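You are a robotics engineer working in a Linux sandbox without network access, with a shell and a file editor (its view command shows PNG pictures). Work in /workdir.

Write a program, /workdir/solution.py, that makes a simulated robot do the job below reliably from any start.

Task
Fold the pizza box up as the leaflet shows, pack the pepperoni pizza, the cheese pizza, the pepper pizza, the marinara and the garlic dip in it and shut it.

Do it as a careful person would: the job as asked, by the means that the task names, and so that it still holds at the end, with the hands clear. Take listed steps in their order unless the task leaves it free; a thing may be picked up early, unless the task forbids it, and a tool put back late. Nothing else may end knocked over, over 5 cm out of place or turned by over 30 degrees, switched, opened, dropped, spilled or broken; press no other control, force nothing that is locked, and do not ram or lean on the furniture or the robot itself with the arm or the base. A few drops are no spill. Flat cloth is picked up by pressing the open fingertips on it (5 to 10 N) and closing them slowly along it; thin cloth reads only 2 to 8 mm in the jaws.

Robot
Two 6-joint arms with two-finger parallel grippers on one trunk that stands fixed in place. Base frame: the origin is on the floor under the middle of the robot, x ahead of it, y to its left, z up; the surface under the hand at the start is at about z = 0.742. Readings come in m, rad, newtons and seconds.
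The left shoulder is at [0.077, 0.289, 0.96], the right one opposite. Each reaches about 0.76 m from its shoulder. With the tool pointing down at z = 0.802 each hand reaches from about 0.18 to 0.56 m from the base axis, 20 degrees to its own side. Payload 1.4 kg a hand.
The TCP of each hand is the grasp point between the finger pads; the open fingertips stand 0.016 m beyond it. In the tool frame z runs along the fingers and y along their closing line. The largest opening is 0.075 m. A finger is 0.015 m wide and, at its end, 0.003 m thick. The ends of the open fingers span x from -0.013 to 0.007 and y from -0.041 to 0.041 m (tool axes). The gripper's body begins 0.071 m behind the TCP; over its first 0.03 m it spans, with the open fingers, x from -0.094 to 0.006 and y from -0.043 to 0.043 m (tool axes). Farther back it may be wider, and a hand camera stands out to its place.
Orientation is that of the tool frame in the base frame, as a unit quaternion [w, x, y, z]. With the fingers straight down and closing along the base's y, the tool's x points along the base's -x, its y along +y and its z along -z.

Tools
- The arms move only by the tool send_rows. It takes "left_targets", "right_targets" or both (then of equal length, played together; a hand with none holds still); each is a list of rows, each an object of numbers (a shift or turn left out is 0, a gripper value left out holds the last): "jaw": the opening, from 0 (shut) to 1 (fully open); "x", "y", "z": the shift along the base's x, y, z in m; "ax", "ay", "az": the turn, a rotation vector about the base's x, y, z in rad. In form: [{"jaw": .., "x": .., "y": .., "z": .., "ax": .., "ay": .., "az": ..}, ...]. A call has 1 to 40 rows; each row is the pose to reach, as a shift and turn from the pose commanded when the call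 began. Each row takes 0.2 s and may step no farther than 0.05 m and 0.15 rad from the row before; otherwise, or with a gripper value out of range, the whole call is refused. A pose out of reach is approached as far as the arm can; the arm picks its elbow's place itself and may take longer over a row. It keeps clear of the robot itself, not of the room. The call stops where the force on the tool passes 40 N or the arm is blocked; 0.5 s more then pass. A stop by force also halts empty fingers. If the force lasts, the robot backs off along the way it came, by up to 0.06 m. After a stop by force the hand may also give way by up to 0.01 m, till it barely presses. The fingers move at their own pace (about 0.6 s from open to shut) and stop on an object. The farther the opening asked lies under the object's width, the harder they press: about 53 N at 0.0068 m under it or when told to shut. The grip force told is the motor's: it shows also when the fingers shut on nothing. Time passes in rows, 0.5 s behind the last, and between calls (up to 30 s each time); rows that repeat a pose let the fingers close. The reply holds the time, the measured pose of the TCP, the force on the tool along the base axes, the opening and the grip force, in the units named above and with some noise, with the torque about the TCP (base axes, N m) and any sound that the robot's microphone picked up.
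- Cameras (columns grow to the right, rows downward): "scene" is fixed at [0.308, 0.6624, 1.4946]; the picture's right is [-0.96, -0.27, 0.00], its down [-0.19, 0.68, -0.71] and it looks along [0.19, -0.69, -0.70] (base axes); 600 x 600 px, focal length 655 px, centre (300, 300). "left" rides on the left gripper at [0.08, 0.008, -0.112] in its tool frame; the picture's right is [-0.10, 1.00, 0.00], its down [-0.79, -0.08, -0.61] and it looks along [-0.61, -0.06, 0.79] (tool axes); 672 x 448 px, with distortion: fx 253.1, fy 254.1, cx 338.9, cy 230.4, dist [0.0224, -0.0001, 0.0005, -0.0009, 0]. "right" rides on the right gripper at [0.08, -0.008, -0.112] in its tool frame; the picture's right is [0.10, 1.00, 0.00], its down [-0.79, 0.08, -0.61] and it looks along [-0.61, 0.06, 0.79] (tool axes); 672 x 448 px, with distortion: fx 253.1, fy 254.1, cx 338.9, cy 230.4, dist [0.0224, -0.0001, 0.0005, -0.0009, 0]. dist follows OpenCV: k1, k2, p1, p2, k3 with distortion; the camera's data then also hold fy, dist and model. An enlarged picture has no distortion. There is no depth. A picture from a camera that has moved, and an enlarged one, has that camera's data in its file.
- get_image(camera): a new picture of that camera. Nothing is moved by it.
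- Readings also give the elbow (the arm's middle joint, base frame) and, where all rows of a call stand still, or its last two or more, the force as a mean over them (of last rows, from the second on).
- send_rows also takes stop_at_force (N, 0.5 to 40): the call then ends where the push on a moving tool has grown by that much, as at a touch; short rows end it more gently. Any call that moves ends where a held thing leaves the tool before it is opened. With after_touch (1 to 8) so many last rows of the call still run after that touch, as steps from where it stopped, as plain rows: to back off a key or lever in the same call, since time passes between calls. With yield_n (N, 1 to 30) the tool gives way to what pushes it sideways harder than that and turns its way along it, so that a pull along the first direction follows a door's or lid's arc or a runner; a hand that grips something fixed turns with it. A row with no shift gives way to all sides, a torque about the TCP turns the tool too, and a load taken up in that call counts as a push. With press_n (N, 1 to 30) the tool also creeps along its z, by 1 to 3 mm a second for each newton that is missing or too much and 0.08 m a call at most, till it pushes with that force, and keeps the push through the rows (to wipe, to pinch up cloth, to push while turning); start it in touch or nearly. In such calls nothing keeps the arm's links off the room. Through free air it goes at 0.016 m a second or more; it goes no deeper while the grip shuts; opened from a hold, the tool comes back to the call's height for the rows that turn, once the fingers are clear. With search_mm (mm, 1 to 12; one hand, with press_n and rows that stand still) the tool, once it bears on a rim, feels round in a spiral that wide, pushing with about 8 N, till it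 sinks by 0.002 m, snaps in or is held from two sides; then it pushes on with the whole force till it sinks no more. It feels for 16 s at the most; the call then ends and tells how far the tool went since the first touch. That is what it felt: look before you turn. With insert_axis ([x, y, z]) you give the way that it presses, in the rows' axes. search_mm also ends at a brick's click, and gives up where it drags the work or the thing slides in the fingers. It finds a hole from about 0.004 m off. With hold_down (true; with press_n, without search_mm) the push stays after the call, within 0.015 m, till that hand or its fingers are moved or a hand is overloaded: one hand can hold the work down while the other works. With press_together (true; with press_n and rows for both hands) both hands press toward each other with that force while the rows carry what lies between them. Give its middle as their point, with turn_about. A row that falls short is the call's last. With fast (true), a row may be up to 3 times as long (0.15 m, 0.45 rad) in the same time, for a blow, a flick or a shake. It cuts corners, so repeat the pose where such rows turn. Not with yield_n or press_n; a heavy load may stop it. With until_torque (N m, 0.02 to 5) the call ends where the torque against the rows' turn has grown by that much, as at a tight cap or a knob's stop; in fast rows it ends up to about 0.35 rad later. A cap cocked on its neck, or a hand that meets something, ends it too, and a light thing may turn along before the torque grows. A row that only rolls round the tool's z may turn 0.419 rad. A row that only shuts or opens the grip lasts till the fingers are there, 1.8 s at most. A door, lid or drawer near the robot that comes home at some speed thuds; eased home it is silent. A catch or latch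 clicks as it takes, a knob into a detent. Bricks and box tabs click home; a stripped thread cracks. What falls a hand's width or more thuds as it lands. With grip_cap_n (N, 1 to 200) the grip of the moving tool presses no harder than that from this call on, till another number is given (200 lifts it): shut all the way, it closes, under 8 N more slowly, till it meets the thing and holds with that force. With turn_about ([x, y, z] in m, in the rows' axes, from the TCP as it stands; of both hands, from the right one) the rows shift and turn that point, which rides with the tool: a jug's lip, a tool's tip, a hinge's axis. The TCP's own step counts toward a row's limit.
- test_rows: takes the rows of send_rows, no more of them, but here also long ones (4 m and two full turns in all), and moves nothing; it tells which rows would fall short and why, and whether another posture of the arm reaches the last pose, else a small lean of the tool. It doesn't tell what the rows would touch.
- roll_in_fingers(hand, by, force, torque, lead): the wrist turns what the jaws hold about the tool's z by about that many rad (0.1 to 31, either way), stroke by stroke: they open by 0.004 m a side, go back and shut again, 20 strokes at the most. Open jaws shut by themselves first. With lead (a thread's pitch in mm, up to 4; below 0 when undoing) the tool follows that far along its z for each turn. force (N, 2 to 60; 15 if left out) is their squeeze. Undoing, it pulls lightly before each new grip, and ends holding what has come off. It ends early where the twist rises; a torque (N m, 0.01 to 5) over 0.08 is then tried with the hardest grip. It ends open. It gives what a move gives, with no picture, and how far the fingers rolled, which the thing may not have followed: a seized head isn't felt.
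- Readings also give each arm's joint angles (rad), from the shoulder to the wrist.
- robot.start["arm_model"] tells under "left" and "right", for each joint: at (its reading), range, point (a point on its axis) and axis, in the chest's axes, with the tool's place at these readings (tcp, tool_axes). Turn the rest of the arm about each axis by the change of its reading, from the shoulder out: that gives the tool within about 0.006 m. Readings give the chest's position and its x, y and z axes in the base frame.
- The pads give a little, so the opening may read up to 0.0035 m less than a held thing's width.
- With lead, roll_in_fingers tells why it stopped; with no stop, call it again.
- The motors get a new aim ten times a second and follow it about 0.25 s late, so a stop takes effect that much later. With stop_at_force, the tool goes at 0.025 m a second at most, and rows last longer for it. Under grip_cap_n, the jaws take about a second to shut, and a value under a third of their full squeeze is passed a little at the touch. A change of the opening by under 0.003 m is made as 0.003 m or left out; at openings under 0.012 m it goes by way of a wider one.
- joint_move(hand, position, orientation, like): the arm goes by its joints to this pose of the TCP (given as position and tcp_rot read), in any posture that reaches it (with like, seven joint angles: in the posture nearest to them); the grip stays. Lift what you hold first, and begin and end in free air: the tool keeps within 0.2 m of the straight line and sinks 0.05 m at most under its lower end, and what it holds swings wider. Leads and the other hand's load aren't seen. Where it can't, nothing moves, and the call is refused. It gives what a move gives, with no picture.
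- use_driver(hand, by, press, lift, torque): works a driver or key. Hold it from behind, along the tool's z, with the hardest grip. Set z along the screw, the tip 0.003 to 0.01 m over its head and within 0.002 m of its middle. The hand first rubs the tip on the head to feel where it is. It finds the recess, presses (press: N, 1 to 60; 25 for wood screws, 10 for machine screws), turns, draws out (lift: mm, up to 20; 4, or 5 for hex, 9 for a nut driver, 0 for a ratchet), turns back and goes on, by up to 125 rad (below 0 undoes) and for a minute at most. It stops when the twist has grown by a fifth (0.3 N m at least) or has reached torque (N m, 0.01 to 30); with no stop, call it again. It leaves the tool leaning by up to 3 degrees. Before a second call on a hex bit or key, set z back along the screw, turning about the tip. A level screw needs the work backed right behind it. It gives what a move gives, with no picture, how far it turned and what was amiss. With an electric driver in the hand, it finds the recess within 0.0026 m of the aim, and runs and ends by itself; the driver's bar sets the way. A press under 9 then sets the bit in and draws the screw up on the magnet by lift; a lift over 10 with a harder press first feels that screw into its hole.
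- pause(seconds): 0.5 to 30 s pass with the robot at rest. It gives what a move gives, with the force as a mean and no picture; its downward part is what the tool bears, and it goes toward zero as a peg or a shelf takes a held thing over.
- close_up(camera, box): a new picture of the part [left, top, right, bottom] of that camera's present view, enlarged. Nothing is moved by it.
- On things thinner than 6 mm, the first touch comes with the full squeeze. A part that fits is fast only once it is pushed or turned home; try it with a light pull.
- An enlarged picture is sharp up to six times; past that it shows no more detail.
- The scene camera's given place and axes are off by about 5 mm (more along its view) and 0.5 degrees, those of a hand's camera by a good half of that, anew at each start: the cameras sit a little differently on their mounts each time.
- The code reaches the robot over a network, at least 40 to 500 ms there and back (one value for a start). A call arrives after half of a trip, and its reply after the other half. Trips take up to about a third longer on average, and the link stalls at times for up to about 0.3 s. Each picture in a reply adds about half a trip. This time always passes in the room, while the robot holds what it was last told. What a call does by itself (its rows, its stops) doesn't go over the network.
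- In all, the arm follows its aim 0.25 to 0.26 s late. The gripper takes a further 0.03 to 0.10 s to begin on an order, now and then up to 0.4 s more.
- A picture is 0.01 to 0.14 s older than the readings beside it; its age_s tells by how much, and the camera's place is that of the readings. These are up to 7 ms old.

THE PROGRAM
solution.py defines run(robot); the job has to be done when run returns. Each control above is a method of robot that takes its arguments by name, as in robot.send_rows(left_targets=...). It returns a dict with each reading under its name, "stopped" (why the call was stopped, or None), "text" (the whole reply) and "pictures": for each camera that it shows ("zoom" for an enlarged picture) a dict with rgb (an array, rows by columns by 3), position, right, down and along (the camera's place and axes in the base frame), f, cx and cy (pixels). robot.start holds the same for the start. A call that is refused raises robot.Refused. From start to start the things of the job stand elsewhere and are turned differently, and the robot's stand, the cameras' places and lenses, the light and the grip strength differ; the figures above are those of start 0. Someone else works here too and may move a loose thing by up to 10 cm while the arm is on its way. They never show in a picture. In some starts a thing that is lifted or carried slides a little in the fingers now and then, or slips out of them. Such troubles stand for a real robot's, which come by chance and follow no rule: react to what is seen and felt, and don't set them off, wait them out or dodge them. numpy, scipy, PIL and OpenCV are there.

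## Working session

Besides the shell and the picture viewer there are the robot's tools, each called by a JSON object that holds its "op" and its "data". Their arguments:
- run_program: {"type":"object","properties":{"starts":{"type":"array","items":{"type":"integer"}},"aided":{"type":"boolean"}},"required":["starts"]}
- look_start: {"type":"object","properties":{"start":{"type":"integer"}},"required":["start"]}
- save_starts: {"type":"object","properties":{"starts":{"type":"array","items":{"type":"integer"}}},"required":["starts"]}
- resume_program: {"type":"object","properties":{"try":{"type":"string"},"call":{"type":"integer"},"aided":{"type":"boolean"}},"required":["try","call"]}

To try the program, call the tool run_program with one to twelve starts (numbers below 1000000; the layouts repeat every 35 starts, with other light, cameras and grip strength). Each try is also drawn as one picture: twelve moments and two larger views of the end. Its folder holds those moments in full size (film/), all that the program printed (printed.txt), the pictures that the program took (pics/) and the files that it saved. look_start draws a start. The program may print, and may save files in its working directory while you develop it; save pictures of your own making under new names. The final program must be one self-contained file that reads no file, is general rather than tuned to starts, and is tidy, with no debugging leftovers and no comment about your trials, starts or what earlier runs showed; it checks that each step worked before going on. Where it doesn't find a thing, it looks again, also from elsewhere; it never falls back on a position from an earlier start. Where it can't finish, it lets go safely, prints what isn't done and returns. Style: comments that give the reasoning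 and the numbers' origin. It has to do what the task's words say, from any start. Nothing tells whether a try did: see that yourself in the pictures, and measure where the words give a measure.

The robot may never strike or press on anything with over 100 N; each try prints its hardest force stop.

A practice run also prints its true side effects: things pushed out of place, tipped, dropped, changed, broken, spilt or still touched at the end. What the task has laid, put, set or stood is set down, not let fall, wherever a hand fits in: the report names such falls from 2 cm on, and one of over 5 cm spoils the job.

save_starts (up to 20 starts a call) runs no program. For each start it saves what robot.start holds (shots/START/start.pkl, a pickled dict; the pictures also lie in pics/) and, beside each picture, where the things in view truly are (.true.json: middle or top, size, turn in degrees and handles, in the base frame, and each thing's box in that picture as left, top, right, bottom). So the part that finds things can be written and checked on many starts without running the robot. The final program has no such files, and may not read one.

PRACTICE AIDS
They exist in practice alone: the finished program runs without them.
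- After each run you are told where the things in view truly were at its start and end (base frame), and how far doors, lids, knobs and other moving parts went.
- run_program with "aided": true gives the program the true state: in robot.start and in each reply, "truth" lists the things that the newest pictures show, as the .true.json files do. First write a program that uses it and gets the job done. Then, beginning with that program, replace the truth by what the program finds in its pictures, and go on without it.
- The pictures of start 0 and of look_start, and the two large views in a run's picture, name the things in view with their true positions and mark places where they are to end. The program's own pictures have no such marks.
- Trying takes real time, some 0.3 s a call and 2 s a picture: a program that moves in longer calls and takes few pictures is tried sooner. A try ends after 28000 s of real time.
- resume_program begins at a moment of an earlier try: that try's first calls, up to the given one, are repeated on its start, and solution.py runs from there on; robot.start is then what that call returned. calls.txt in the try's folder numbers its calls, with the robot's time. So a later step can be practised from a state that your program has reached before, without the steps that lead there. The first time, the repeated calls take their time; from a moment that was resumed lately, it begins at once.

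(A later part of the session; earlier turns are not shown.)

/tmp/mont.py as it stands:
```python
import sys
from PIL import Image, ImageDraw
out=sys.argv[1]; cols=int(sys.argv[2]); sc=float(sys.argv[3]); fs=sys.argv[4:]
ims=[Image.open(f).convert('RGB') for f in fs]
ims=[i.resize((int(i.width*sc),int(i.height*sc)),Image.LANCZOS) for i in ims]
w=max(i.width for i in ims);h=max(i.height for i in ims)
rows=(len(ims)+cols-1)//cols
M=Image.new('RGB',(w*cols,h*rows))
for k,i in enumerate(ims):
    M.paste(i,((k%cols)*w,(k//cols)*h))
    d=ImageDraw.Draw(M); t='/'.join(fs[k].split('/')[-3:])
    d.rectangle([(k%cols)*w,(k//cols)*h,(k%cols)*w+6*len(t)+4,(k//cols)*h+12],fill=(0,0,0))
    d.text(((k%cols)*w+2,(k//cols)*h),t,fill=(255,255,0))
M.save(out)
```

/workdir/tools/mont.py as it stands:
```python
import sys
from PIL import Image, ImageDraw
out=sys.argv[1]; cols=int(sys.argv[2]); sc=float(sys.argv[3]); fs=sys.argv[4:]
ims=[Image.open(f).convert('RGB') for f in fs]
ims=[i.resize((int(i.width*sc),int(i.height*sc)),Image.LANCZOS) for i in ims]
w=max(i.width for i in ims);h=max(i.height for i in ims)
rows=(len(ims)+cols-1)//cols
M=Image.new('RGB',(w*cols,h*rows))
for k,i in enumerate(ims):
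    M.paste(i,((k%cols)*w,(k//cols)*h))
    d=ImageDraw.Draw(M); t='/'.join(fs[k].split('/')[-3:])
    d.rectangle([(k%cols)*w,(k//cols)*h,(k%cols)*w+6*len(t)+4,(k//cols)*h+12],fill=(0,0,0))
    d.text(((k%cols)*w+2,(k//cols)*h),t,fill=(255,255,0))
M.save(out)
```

View /workdir/v/m.png

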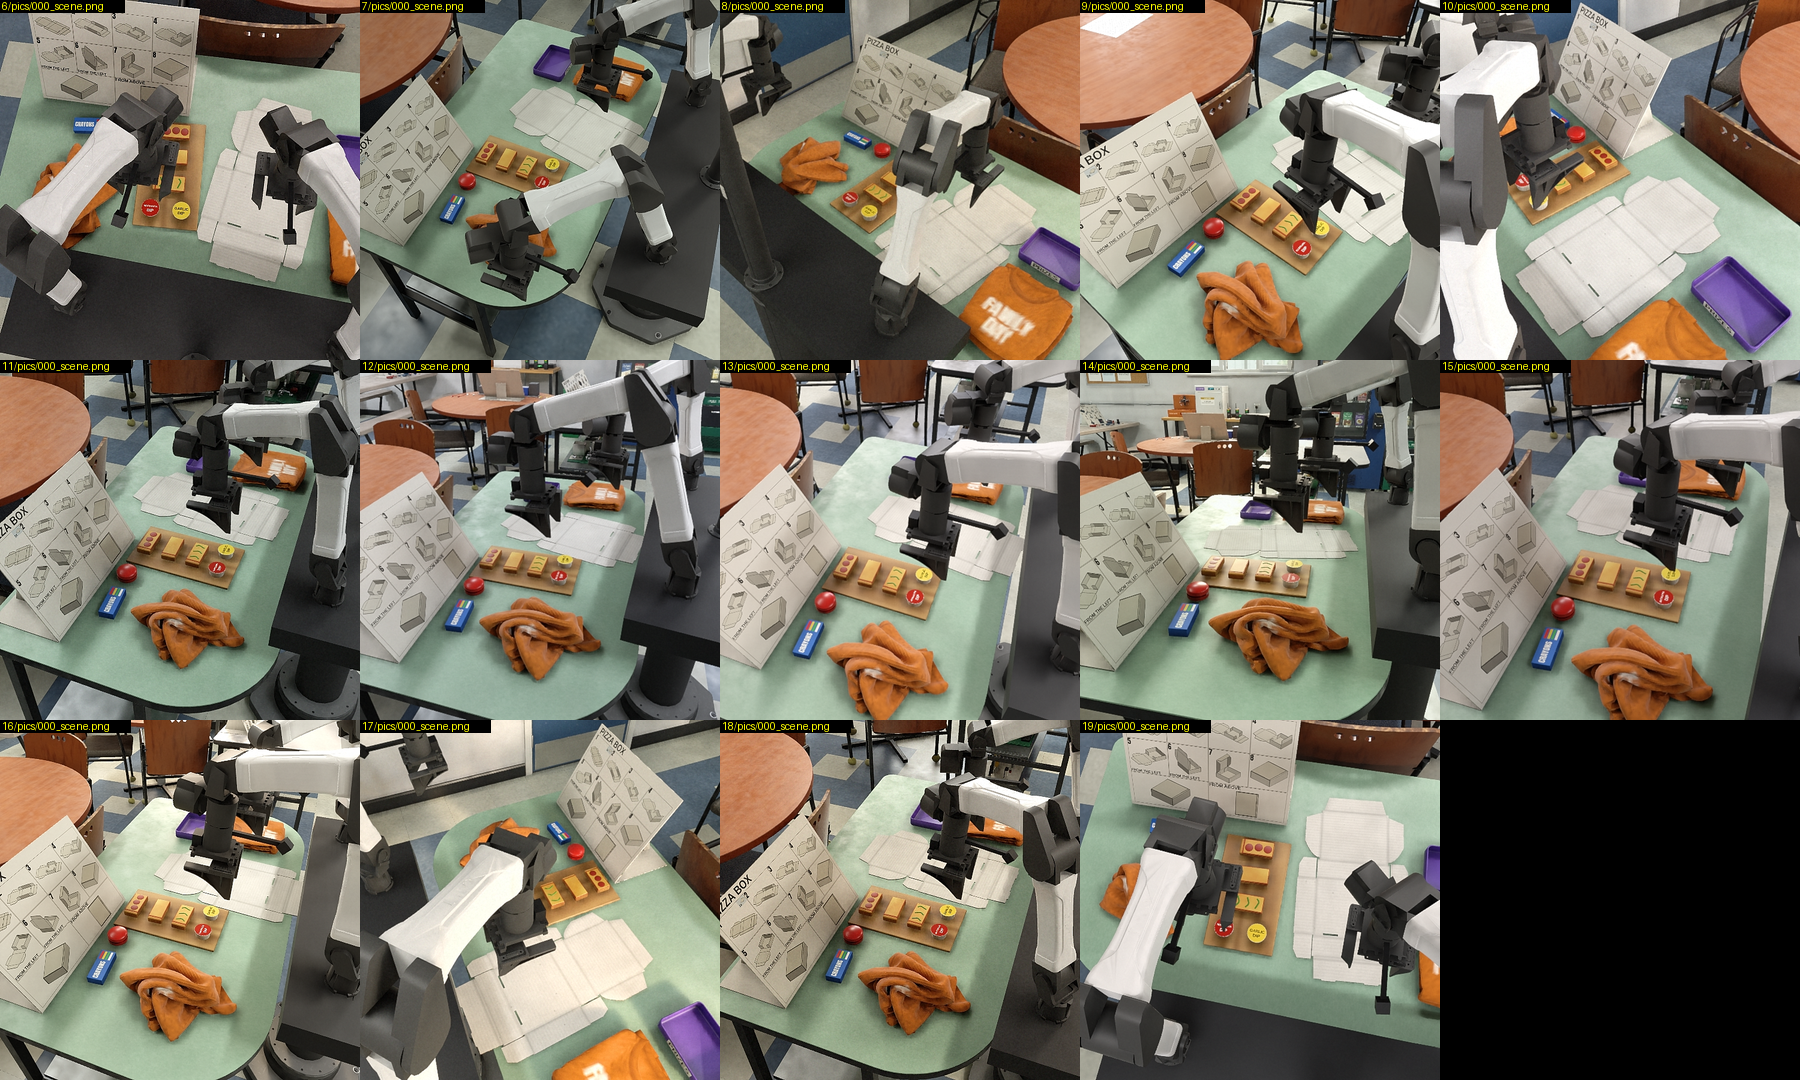

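{"op": "run_program", "data": {"starts": [4], "aided": true}}

```text
start 4: the program ran to its end; ended at 6 s after 11 calls; force stops 0; side effects: none; picture: runs/002_start4/film.png
truly, at the start (base frame, m): pizza box middle [0.402, -0.183, 0.742], turned -87.0 degrees; pepperoni pizza middle [0.569, 0.097, 0.758], turned -85.0 degrees; pizza box inside top [0.404, -0.183, 0.743], turned -87.0 degrees; cheese pizza middle [0.495, 0.091, 0.758], turned -83.0 degrees; pepper pizza middle [0.421, 0.086, 0.758], turned -86.0 degrees; marinara middle [0.346, 0.12, 0.759], turned -86.0 degrees; garlic dip middle [0.352, 0.04, 0.759], turned -86.0 degrees; pizza box left front ear middle [0.294, -0.072, 0.742], turned to -0.0 degrees (shut 90.0, open 0.0); pizza box front wall middle [0.301, -0.188, 0.742], turned to -0.0 degrees (shut 90.0, open 0.0); pizza box wall top middle [0.273, -0.19, 0.742], turned to -0.0 degrees (shut 90.0, open 0.0); pizza box left side middle [0.396, -0.067, 0.742], turned to 0.0 degrees (shut 90.0, open 0.0); wooden serving board middle [0.454, 0.088, 0.744], turned -86.0 degrees; pizza box inner wall middle [0.246, -0.191, 0.742], turned to 0.0 degrees (shut 90.0, open 0.0); orange t-shirt middle [0.35, 0.328, 0.767], its own corners (two of the hem, then the upper outer ends) [[0.378, 0.275, 0.746], [0.329, 0.296, 0.742], [0.382, 0.341, 0.742], [0.205, 0.311, 0.748]], the middle of its top edge [0.307, 0.363, 0.742], 20% lying open; pizza box left back ear middle [0.497, -0.063, 0.742], turned to 0.0 degrees (shut 90.0, open 0.0); pizza box right front ear middle [0.305, -0.304, 0.742], turned to -0.0 degrees (shut 90.0, open 0.0)
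truly, at the end (base frame, m): pizza box middle [0.402, -0.183, 0.742], turned -87.0 degrees; pepperoni pizza middle [0.569, 0.097, 0.758], turned -85.0 degrees; pizza box inside top [0.404, -0.183, 0.743], turned -87.0 degrees; cheese pizza middle [0.495, 0.091, 0.758], turned -83.0 degrees; pepper pizza middle [0.421, 0.086, 0.758], turned -86.0 degrees; marinara middle [0.346, 0.12, 0.759], turned -86.0 degrees; garlic dip middle [0.352, 0.04, 0.759], turned -86.0 degrees; orange t-shirt middle [0.35, 0.328, 0.767], its own corners (two of the hem, then the upper outer ends) [[0.378, 0.275, 0.746], [0.329, 0.296, 0.742], [0.382, 0.341, 0.742], [0.205, 0.311, 0.748]], the middle of its top edge [0.307, 0.363, 0.742], 20% lying open; pizza box right front ear middle [0.305, -0.304, 0.742], turned to -0.0 degrees (shut 90.0, open 0.0); pizza box right side middle [0.408, -0.299, 0.742], turned to 0.0 degrees (shut 90.0, open 0.0); pizza box front wall middle [0.301, -0.188, 0.742], turned to -0.0 degrees (shut 90.0, open 0.0); pizza box wall top middle [0.273, -0.19, 0.742], turned to -0.0 degrees (shut 90.0, open 0.0); pizza box inner wall middle [0.246, -0.191, 0.742], turned to 0.0 degrees (shut 90.0, open 0.0); folded orange t-shirt middle [0.406, -0.439, 0.772], turned -83.0 degrees; folded orange t-shirt middle [0.405, -0.447, 0.751], turned -85.0 degrees; pizza box right back ear middle [0.508, -0.294, 0.742], turned to 0.0 degrees (shut 90.0, open 0.0)
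truly, parts that move: pizza box left front ear turns from 90 (shut) to 0 (open) degrees: -0 at the start, -0 to -0 on the way, -0 at the end; pizza box front wall turns from 90 (shut) to 0 (open) degrees: -0 at the start, -0 to -0 on the way, -0 at the end; pizza box wall top turns from 90 (shut) to 0 (open) degrees: -0 at the start, -0 to -0 on the way, -0 at the end; pizza box left side turns from 90 (shut) to 0 (open) degrees: 0 at the start, 0 to 0 on the way, 0 at the end; pizza box inner wall turns from 90 (shut) to 0 (open) degrees: 0 at the start, 0 to 0 on the way, 0 at the end; pizza box left back ear turns from 90 (shut) to 0 (open) degrees: 0 at the start, 0 to 0 on the way, 0 at the end; pizza box right front ear turns from 90 (shut) to 0 (open) degrees: -0 at the start, -0 to -0 on the way, -0 at the end; pizza box right side turns from 90 (shut) to 0 (open) degrees: 0 at the start, 0 to 0 on the way, 0 at the end
4.00 times; it has an f, cx and cy of its own
time: 4.3
left_position: [0.305, 0.3468, 1.0085]
left_tcp_rot: [0.006, 0.001, 1.0, 0.005]
left_ft_force: [-0.8, -0.3, -2.0]
left_moment: [0.01, -0.06, 0.01]
left_finger_gap: 0.0749
left_finger_force: 0.0
left_joint angles: [-0.155, 0.072, 0.0, 1.637, 1.419, 1.58, -0.157]
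left_elbow: [0.0982, 0.3061, 1.223]
right_position: [0.3127, -0.2915, 1.0282]
right_tcp_rot: [-0.008, -0.002, 1.0, -0.004]
right_ft_force: [0.1, 0.5, -1.1]
right_moment: [-0.07, 0.01, -0.03]
right_finger_gap: 0.0749
right_finger_force: 0.0
right_joint angles: [0.035, 0.126, 0.0, 1.503, 1.529, 1.58, 0.031]
right_elbow: [0.1132, -0.298, 1.222]
right hand out of reach, approached as far as the arm can: row 7 (row 7: joint 4 at its end (1 is at the shoulder); short by 0.032 m and 0.0 rad)
left joints allow a turn about the tool's z of: [1.92, -2.269]
right joints allow a turn about the tool's z of: [2.094, -2.094]
chest position: [0.0001, -0.0001, 0.9599]
chest axes: [[1.0, 0.0, 0.0], [0.0, 1.0, 0.0], [0.0, 0.0, 1.0]] dict_keys([])
```

```bash
cd /workdir; ls runs/002_start4 runs/002_start4/pics runs/002_start4/film; cat runs/002_start4/calls.txt; python3 tools/mont.py v/m.png 2 1.4 runs/002_start4/pics/00[1-6]*.png
```

```text
runs/002_start4:
calls.txt
film
film.png
pics
printed.txt
solution.py

runs/002_start4/film:
00_0s.png
01_0s.png
02_0s.png
03_5s.png
04_5s.png
05_5s.png
06_5s.png
07_5s.png
08_5s.png
09_6s.png
10_6s.png
11_6s.png

runs/002_start4/pics:
000_left.json
000_left.png
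000_right.json
000_right.png
000_scene.json
000_scene.png
001_zoom.json
001_zoom.png
002_zoom.json
002_zoom.png
003_zoom.json
003_zoom.png
004_zoom.json
004_zoom.png
005_zoom.json
005_zoom.png
006_zoom.json
006_zoom.png
008_scene.json
008_scene.png
009_zoom.json
009_zoom.png
010_zoom.json
010_zoom.png
011_zoom.json
011_zoom.png
1 0.2 s close_up
2 0.5 s close_up
3 0.9 s close_up
4 1.3 s close_up
5 1.6 s close_up
6 2.0 s close_up
7 4.3 s send_rows
8 4.5 s get_image
9 4.9 s close_up
10 5.3 s close_up
11 5.7 s close_up
```

View /workdir/v/m.png

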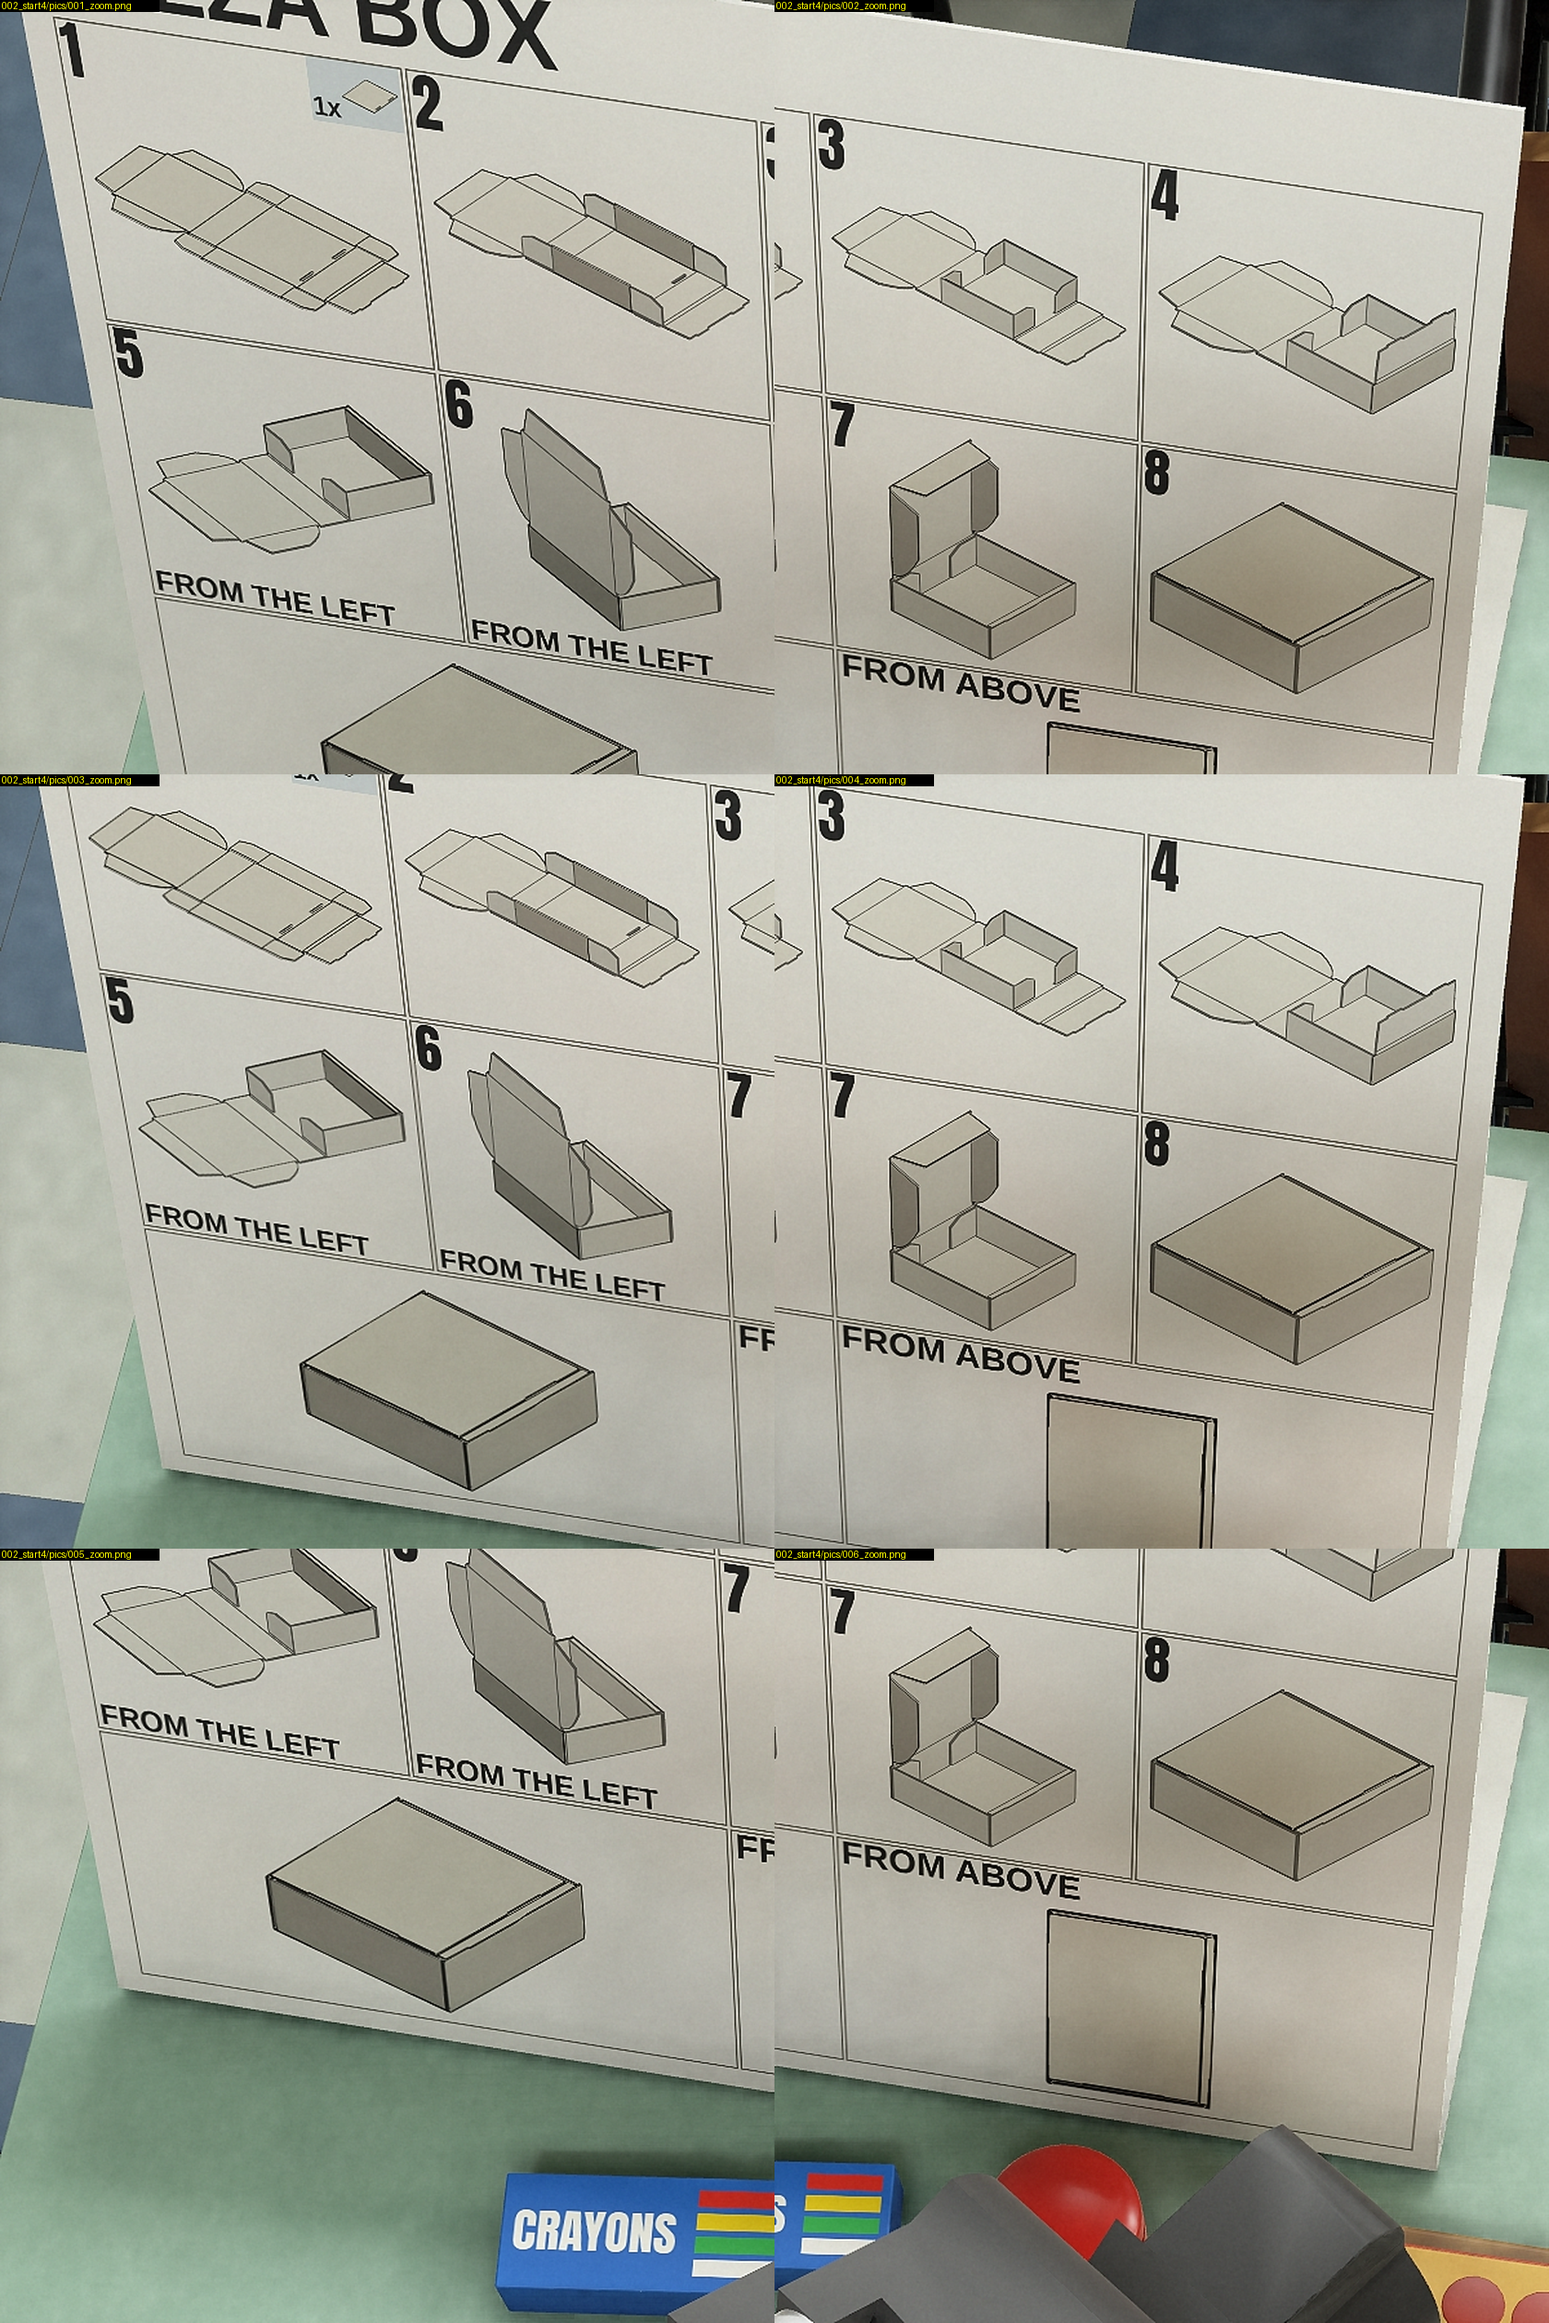

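View /workdir/runs/002_start4/film.png

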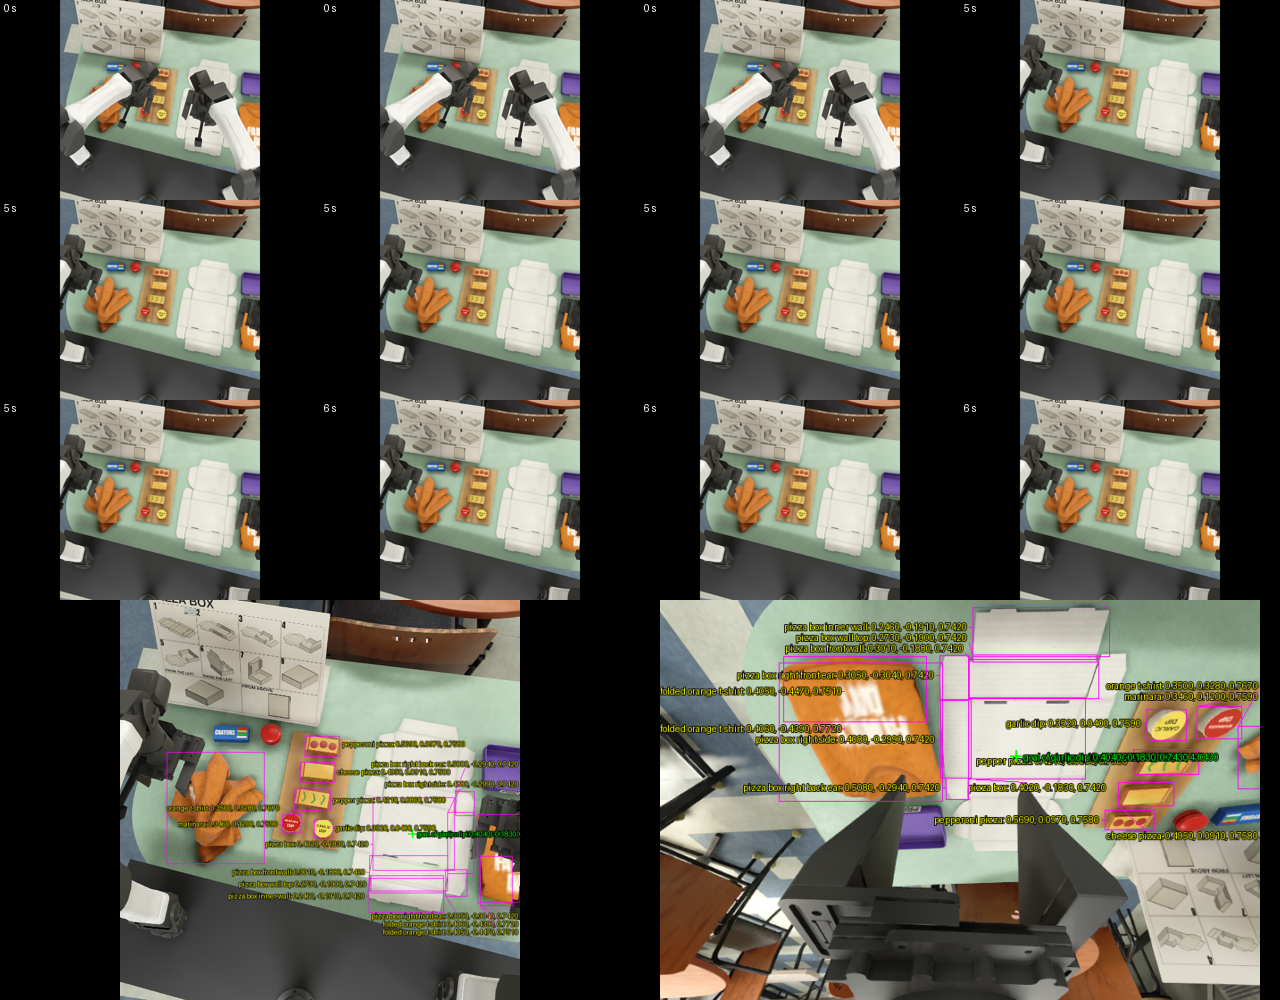

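```bash
cd /workdir; python3 tools/mont.py v/m.png 2 1.3 runs/002_start4/pics/0{08,09,10,11}*.png; cat runs/002_start4/pics/009_zoom.json; head -c 1500 runs/002_start4/printed.txt
python3 - <<'E'
import json,pickle,numpy as np
acc={}
for s in range(20):
    T={}
    for c in ['scene','left','right']:
        for t in json.load(open(f'shots/{s}/pics/000_{c}.true.json'))['things']: T[t['name']]=t
    b=T['pizza box'];c=np.array(b['centre']);a=np.radians(b['yaw']+90)
    R=np.array([[np.cos(a),-np.sin(a),0],[np.sin(a),np.cos(a),0],[0,0,1]])
    for n,t in T.items():
        for k in ('centre','pivot','top'):
            if k in t: acc.setdefault((n,k),[]).append((np.array(t[k])-c)@R)
        if 'handles' in t: acc.setdefault((n,'handle'),[]).append((np.array(t['handles'][0])-c)@R)
        if 'axis' in t: acc.setdefault((n,'axis'),[]).append(np.array(t['axis'])@R/1000)
        if 'size' in t: acc.setdefault((n,'size'),[]).append(np.array(t['size']))
np.set_printoptions(precision=1,suppress=True)
for k in sorted(acc): print(k,len(acc[k]),np.mean(acc[k],0)*1000,np.std(acc[k],0)*1000)
E
```

```text
{"position": [0.1245, -0.0132, 1.8221], "right": [0.2389, -0.9711, 0.0], "down": [-0.9312, -0.2291, -0.2834], "along": [0.2752, 0.0677, -0.959], "f": 1226.4, "cx": 37.5, "cy": 262.5, "age_s": 0.046}4.00 times; it has an f, cx and cy of its own
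time: 4.3
left_position: [0.305, 0.3468, 1.0085]
left_tcp_rot: [0.006, 0.001, 1.0, 0.005]
left_ft_force: [-0.8, -0.3, -2.0]
left_moment: [0.01, -0.06, 0.01]
left_finger_gap: 0.0749
left_finger_force: 0.0
left_joint angles: [-0.155, 0.072, 0.0, 1.637, 1.419, 1.58, -0.157]
left_elbow: [0.0982, 0.3061, 1.223]
right_position: [0.3127, -0.2915, 1.0282]
right_tcp_rot: [-0.008, -0.002, 1.0, -0.004]
right_ft_force: [0.1, 0.5, -1.1]
right_moment: [-0.07, 0.01, -0.03]
right_finger_gap: 0.0749
right_finger_force: 0.0
right_joint angles: [0.035, 0.126, 0.0, 1.503, 1.529, 1.58, 0.031]
right_elbow: [0.1132, -0.298, 1.222]
right hand out of reach, approached as far as the arm can: row 7 (row 7: joint 4 at its end (1 is at the shoulder); short by 0.032 m and 0.0 rad)
left joints allow a turn about the tool's z of: [1.92, -2.269]
right joints allow a turn about the tool's z of: [2.094, -2.094]
chest position: [0.0001, -0.0001, 0.9599]
chest axes: [[1.0, 0.0, 0.0], [0.0, 1.0, 0.0], [0.0, 0.0, 1.0]] dict_keys([])
('cheese pizza', 'centre') 20 [129.6 257.4  16. ] [64.7 16.7  0.2]
('cheese pizza', 'size') 20 [86. 42. 19.] [0. 0. 0.]
('folded orange t-shirt', 'centre') 1 [-105.  -252.4   30. ] [0. 0. 0.]
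('folded orange t-shirt', 'size') 1 [215. 244.  21.] [0. 0. 0.]
('garlic dip', 'centre') 20 [-13.7 211.7  17. ] [62.8 14.   0. ]
('garlic dip', 'size') 20 [45. 45. 21.] [0. 0. 0.]
('marinara', 'centre') 20 [-17. 291.  17.] [67.2 14.2  0. ]
('marinara', 'size') 20 [45. 45. 21.] [0. 0. 0.]
('orange t-shirt', 'centre') 13 [-15.5 496.4  25. ] [86.9 13.1  0. ]
('pepper pizza', 'centre') 20 [ 56.2 254.4  16. ] [64.8 12.6  0.2]
('pepper pizza', 'size') 20 [86. 42. 19.] [0. 0. 0.]
('pepperoni pizza', 'centre') 20 [202.9 260.6  16. ] [64.6 23.6  0.2]
('pepperoni pizza', 'size') 20 [86. 42. 19.] [0. 0. 0.]
('pizza box', 'centre') 20 [0. 0. 0.] [0. 0. 0.]
('pizza box', 'size') 20 [183. 153.   3.] [0. 0. 0.]
('pizza box back wall', 'axis') 12 [-0. -1.  0.] [0. 0. 0.]
('pizza box back wall', 'centre') 12 [101.3   0.1   0. ] [0.3 0.6 0. ]
('pizza box back wall', 'pivot') 12 [76.7  0.   0. ] [0.5 0.7 0. ]
('pizza box front wall', 'axis') 20 [0. 1. 0.] [0. 0. 0.]
('pizza box front wall', 'centre') 20 [-101.3   -0.     0. ] [0.4 0.6 0. ]
('pizza box front wall', 'pivot') 20 [-76.5  -0.1   0. ] [0.4 0.5 0. ]
('pizza box inner wall', 'axis') 18 [0. 1. 0.] [0. 0. 0.]
('pizza box inner wall', 'centre') 18 [-156.7   -0.1    0. ] [0.5 0.7 0. ]
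('pizza box inner wall', 'handle') 18 [-172.8   -0.1    0. ] [0.4 0.8 0. ]
('pizza box inner wall', 'pivot') 18 [-132.5   -0.1    0. ] [0.4 0.7 0. ]
('pizza box inside', 'size') 20 [156. 116.] [0. 0.]
('pizza box inside', 'top') 20 [ 1.6 -0.1  1.5] [0.5 0.4 0.5]
('pizza box left back ear', 'axis') 6 [-0. -1.  0.] [0. 0. 0.]
('pizza box left back ear', 'centre') 6 [100.9 115.9   0. ] [0.7 1.  0. ]
('pizza box left back ear', 'handle') 6 [121.9 105.9   0. ] [0.6 0.9 0. ]
('pizza box left back ear', 'pivot') 6 [ 73.7 116.7   0. ] [0.7 0.5 0. ]
('pizza box left front ear', 'axis') 18 [0. 1. 0.] [0. 0. 0.]
('pizza box left front ear', 'centre') 18 [-102.5  115.9    0. ] [0.8 0.6 0. ]
('pizza box left front ear', 'handle') 18 [-125.2  106.1    0. ] [0.8 0.6 0. ]
('pizza box left front ear', 'pivot') 18 [-73.3 116.6   0. ] [0.6 0.5 0. ]
('pizza box left side', 'axis') 20 [ 1. -0.  0.] [0. 0. 0.]
('pizza box left side', 'centre') 20 [ -0.  116.2   0. ] [0.6 0.3 0. ]
('pizza box left side', 'pivot') 20 [ 0.  91.4  0. ] [0.6 0.3 0. ]
('pizza box lid', 'axis') 1 [ 0. -1.  0.] [0. 0. 0.]
('pizza box lid', 'centre') 1 [198.    0.7   0. ] [0. 0. 0.]
('pizza box lid', 'pivot') 1 [125.6   1.1   0. ] [0. 0. 0.]
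('pizza box right back ear', 'axis') 5 [ 0. -1.  0.] [0. 0. 0.]
('pizza box right back ear', 'centre') 5 [ 101.3 -115.5    0. ] [0.3 0.4 0. ]
('pizza box right back ear', 'handle') 5 [ 122.2 -111.3    0. ] [0.5 0.7 0. ]
('pizza box right back ear', 'pivot') 5 [  73.6 -116.5    0. ] [0.4 0.6 0. ]
('pizza box right front ear', 'axis') 19 [0. 1. 0.] [0. 0. 0.]
('pizza box right front ear', 'centre') 19 [-102.6 -116.1    0. ] [0.8 0.7 0. ]
('pizza box right front ear', 'handle') 19 [-125.4 -111.9    0. ] [0.7 0.8 0. ]
('pizza box right front ear', 'pivot') 19 [ -73.2 -116.7    0. ] [0.8 0.6 0. ]
('pizza box right side', 'axis') 16 [-1.  0.  0.] [0. 0. 0.]
('pizza box right side', 'centre') 16 [  -0.  -116.3    0. ] [0.7 0.5 0. ]
('pizza box right side', 'pivot') 16 [ -0.  -91.6   0. ] [0.6 0.4 0. ]
('pizza box wall top', 'axis') 20 [0. 1. 0.] [0. 0. 0.]
('pizza box wall top', 'centre') 20 [-129.3   -0.1    0. ] [0.4 0.6 0. ]
('pizza box wall top', 'pivot') 20 [-125.6   -0.1    0. ] [0.5 0.6 0. ]
('wooden serving board', 'centre') 9 [ 58.2 260.2   2.2] [38.9  8.5  0.4]
('wooden serving board', 'size') 9 [170. 300.   8.] [0. 0. 0.]
('yo-yo', 'centre') 2 [166.4 397.3  14.5] [18.5 16.5  0.5]
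('yo-yo', 'size') 2 [54. 54. 32.] [0. 0. 0.]
```

View /workdir/v/m.png

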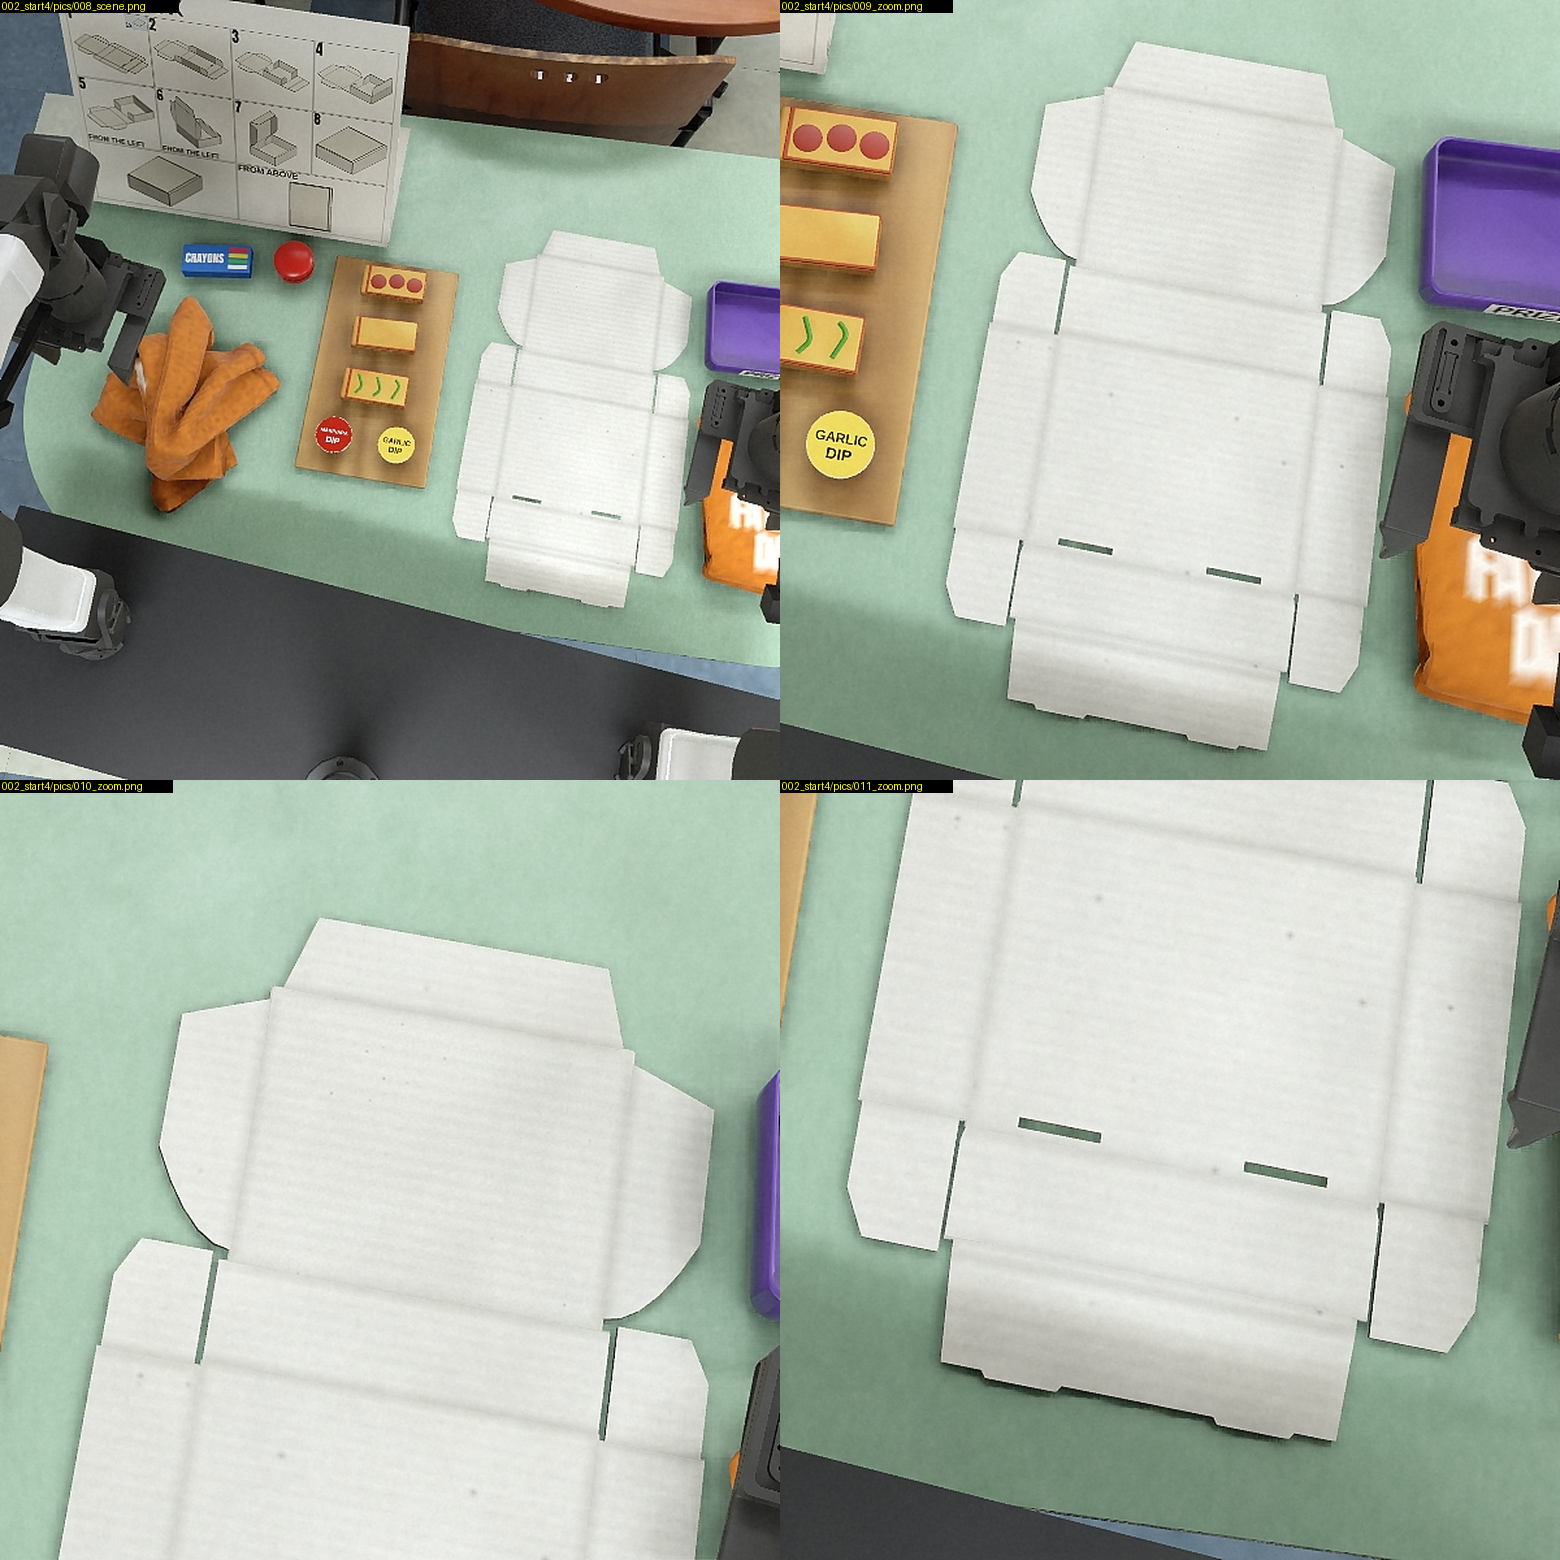

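```bash
cd /workdir; which gcc g++ cc; python3 -c "import matplotlib" ; python3 - <<'E'
import json,numpy as np,cv2
def rect(f,c,a,z,x0,x1,y0,y1,res):
    d=json.load(open(f+'.json'));im=cv2.imread(f+'.png')
    xs=np.arange(x1,x0,-res);ys=np.arange(y1,y0,-res)
    X,Y=np.meshgrid(xs,ys,indexing='ij')
    P=np.stack([c[0]+X*np.cos(a)-Y*np.sin(a),c[1]+X*np.sin(a)+Y*np.cos(a),0*X+z],-1)-d['position']
    w=P@d['along'];u=d['f']*(P@d['right'])/w+d['cx'];v=d['f']*(P@d['down'])/w+d['cy']
    return cv2.remap(im,(u-.5).astype('f4'),(v-.5).astype('f4'),cv2.INTER_CUBIC)
res=.00025
for n in ['009','010','011']:
    im=rect(f'runs/002_start4/pics/{n}_zoom',[.402,-.183],np.radians(3),.7435,-.21,.34,-.17,.17,res)
    b=cv2.GaussianBlur(im,(0,0),1.5).astype(float)
    m=((b[...,1]-b[...,2]<14)&(b[...,2]>140)&(abs(b[...,0]-b[...,2])<25)).astype('u1')
    cs,h=cv2.findContours(m,cv2.RETR_CCOMP,cv2.CHAIN_APPROX_NONE)
    for c in cs:
        if cv2.contourArea(c)>1500:
            p=cv2.approxPolyDP(c,2.5,True)[:,0]
            print(n,[(round((.34-q[1]*res)*1000,1).item(),round((.17-q[0]*res)*1000,1).item()) for q in p])
    cv2.imwrite(f'v/r{n}.png',im)
E
```

```text
009 [(317.3, 61.3), (316.5, 62.5), (305.8, 66.2), (280.5, 73.0), (277.0, 75.0), (276.8, 78.8), (275.8, 80.3), (269.5, 81.3), (258.8, 106.8), (255.0, 118.0), (252.3, 121.0), (182.8, 121.0), (168.5, 114.0), (154.8, 105.3), (145.3, 96.3), (140.2, 88.8), (137.8, 81.0), (133.2, 81.3), (132.8, 84.2), (129.3, 85.5), (83.5, 85.2), (80.0, 86.8), (80.8, 88.8), (136.2, 88.5), (136.2, 121.3), (130.5, 125.5), (116.0, 132.5), (83.0, 132.8), (76.0, 135.0), (-68.0, 136.0), (-70.0, 133.8), (-108.7, 134.0), (-128.2, 124.3), (-128.7, 91.5), (-127.0, 90.3), (-69.5, 90.0), (-69.0, 88.5), (-69.7, 87.5), (-73.0, 87.0), (-80.0, 88.5), (-118.5,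 88.8), (-122.0, 88.3), (-122.7, 84.2), (-144.5, 83.8), (-174.8, 81.3), (-174.8, 65.0), (-175.5, 63.3), (-178.2, 61.3), (-178.5, 30.8), (-175.5, 28.7), (-175.0, 25.8), (-175.8, -37.5), (-178.8, -39.7), (-179.0, -70.2), (-176.0, -72.7), (-176.2, -90.2), (-175.0, -91.0), (-124.2, -94.0), (-123.0, -98.2), (-80.2, -99.0), (-74.2, -97.5), (-71.0, -98.0), (-70.5, -100.2), (-71.5, -100.7), (-130.0, -100.5), (-130.2, -133.0), (-128.0, -135.2), (-110.0, -144.3), (-71.2, -144.5), (-69.7, -146.5), (51.8, -148.0), (77.0, -147.8), (78.5, -145.8), (114.3, -146.0), (134.2, -136.0), (134.5, -103.0), (133.0, -102.2), (78.8, -102.0), (78.0, -100.0), (83.3, -98.5), (129.8, -99.2), (132.0, -95.5), (137.2, -95.7), (139.2, -104.2), (143.5, -110.7), (154.3, -120.5), (166.8, -128.5), (181.5, -136.0), (250.5, -137.0), (252.0, -136.0), (254.5, -131.2), (268.0, -97.2), (274.0, -96.5), (276.0, -91.2), (278.0, -90.0), (316.0, -79.2), (316.5, -18.0), (317.3, -12.0)]
009 [(-65.7, -37.3), (-64.0, -38.2), (-63.5, -41.5), (-64.0, -73.7), (-67.7, -74.7), (-68.7, -71.7), (-68.5, -38.2)]
009 [(-66.7, 64.0), (-63.0, 63.0), (-63.0, 30.5), (-64.0, 26.5), (-68.0, 27.5), (-67.5, 63.5)]
010 [(317.0, 62.0), (278.2, 74.0), (276.8, 75.5), (275.5, 80.5), (270.0, 80.5), (266.8, 86.8), (254.5, 119.3), (252.8, 120.8), (184.0, 121.5), (167.8, 113.3), (153.5, 104.0), (145.3, 96.3), (140.0, 88.3), (138.5, 81.8), (137.0, 81.0), (133.5, 81.3), (131.8, 85.2), (83.8, 85.2), (80.0, 86.5), (79.8, 88.0), (80.8, 88.8), (130.5, 88.0), (136.2, 89.0), (136.2, 121.5), (135.0, 123.0), (116.0, 132.5), (81.3, 132.8), (79.3, 134.8), (-23.2, 135.5), (30.8, -147.3), (77.0, -147.8), (78.3, -145.8), (113.8, -146.3), (130.3, -138.5), (134.2, -135.8), (134.2, -102.5), (81.5, -102.2), (78.5, -101.7), (78.3, -100.2), (81.5, -98.7), (130.3, -99.2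), (132.2, -95.2), (137.2, -95.7), (140.0, -105.2), (144.3, -111.5), (152.3, -119.0), (165.8, -128.0), (182.0, -136.2), (251.5, -136.8), (268.5, -96.7), (274.5, -96.2), (275.5, -94.2), (275.2, -91.7), (277.2, -90.2), (307.5, -82.3), (316.0, -79.0)]
011 [(134.2, -136.2), (134.2, -128.5), (129.0, -102.5), (84.0, -102.2), (78.3, -101.5), (78.8, -99.5), (82.3, -98.5), (128.5, -98.7), (93.5, 84.8), (92.5, 85.5), (84.7, 85.2), (79.8, 86.8), (80.8, 88.8), (92.5, 88.5), (84.0, 132.8), (80.8, 133.0), (79.3, 134.8), (-68.5, 135.8), (-70.5, 133.8), (-108.2, 134.2), (-128.2, 124.3), (-128.5, 90.8), (-70.0, 90.0), (-69.7, 87.3), (-72.2, 86.8), (-77.2, 88.3), (-121.7, 88.8), (-122.7, 84.2), (-135.5, 84.2), (-175.0, 81.0), (-175.0, 64.0), (-178.0, 61.5), (-178.2, 31.5), (-175.2, 28.5), (-175.8, -37.0), (-178.8, -39.7), (-179.0, -70.2), (-176.0, -72.7), (-176.2, -90.2), (-123.7, -94.0), (-123.5, -97.7), (-122.5, -98.5), (-83.2, -99.0), (-74.5, -97.5), (-70.5, -98.5), (-71.2, -100.7), (-129.5, -100.2), (-130.2, -133.5), (-110.2, -144.3), (-72.2, -144.3), (-71.0, -146.3), (71.3, -148.0), (77.3, -147.8), (78.3, -146.0), (114.3, -146.3)]
011 [(-64.5, -37.5), (-63.7, -38.2), (-63.7, -72.7), (-64.2, -74.5), (-67.0, -74.7), (-68.7, -74.0), (-68.5, -38.7), (-67.7, -37.5)]
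011 [(-63.2, 63.8), (-63.0, 28.2), (-63.7, 26.7), (-67.2, 26.7), (-68.0, 28.5), (-67.5, 63.5)]which: no gcc in (/usr/local/sbin:/usr/local/bin:/usr/sbin:/usr/bin:/sbin:/bin)
which: no g++ in (/usr/local/sbin:/usr/local/bin:/usr/sbin:/usr/bin:/sbin:/bin)
which: no cc in (/usr/local/sbin:/usr/local/bin:/usr/sbin:/usr/bin:/sbin:/bin)
Traceback (most recent call last):
  File "<string>", line 1, in <module>
    import matplotlib
ModuleNotFoundError: No module named 'matplotlib'
```

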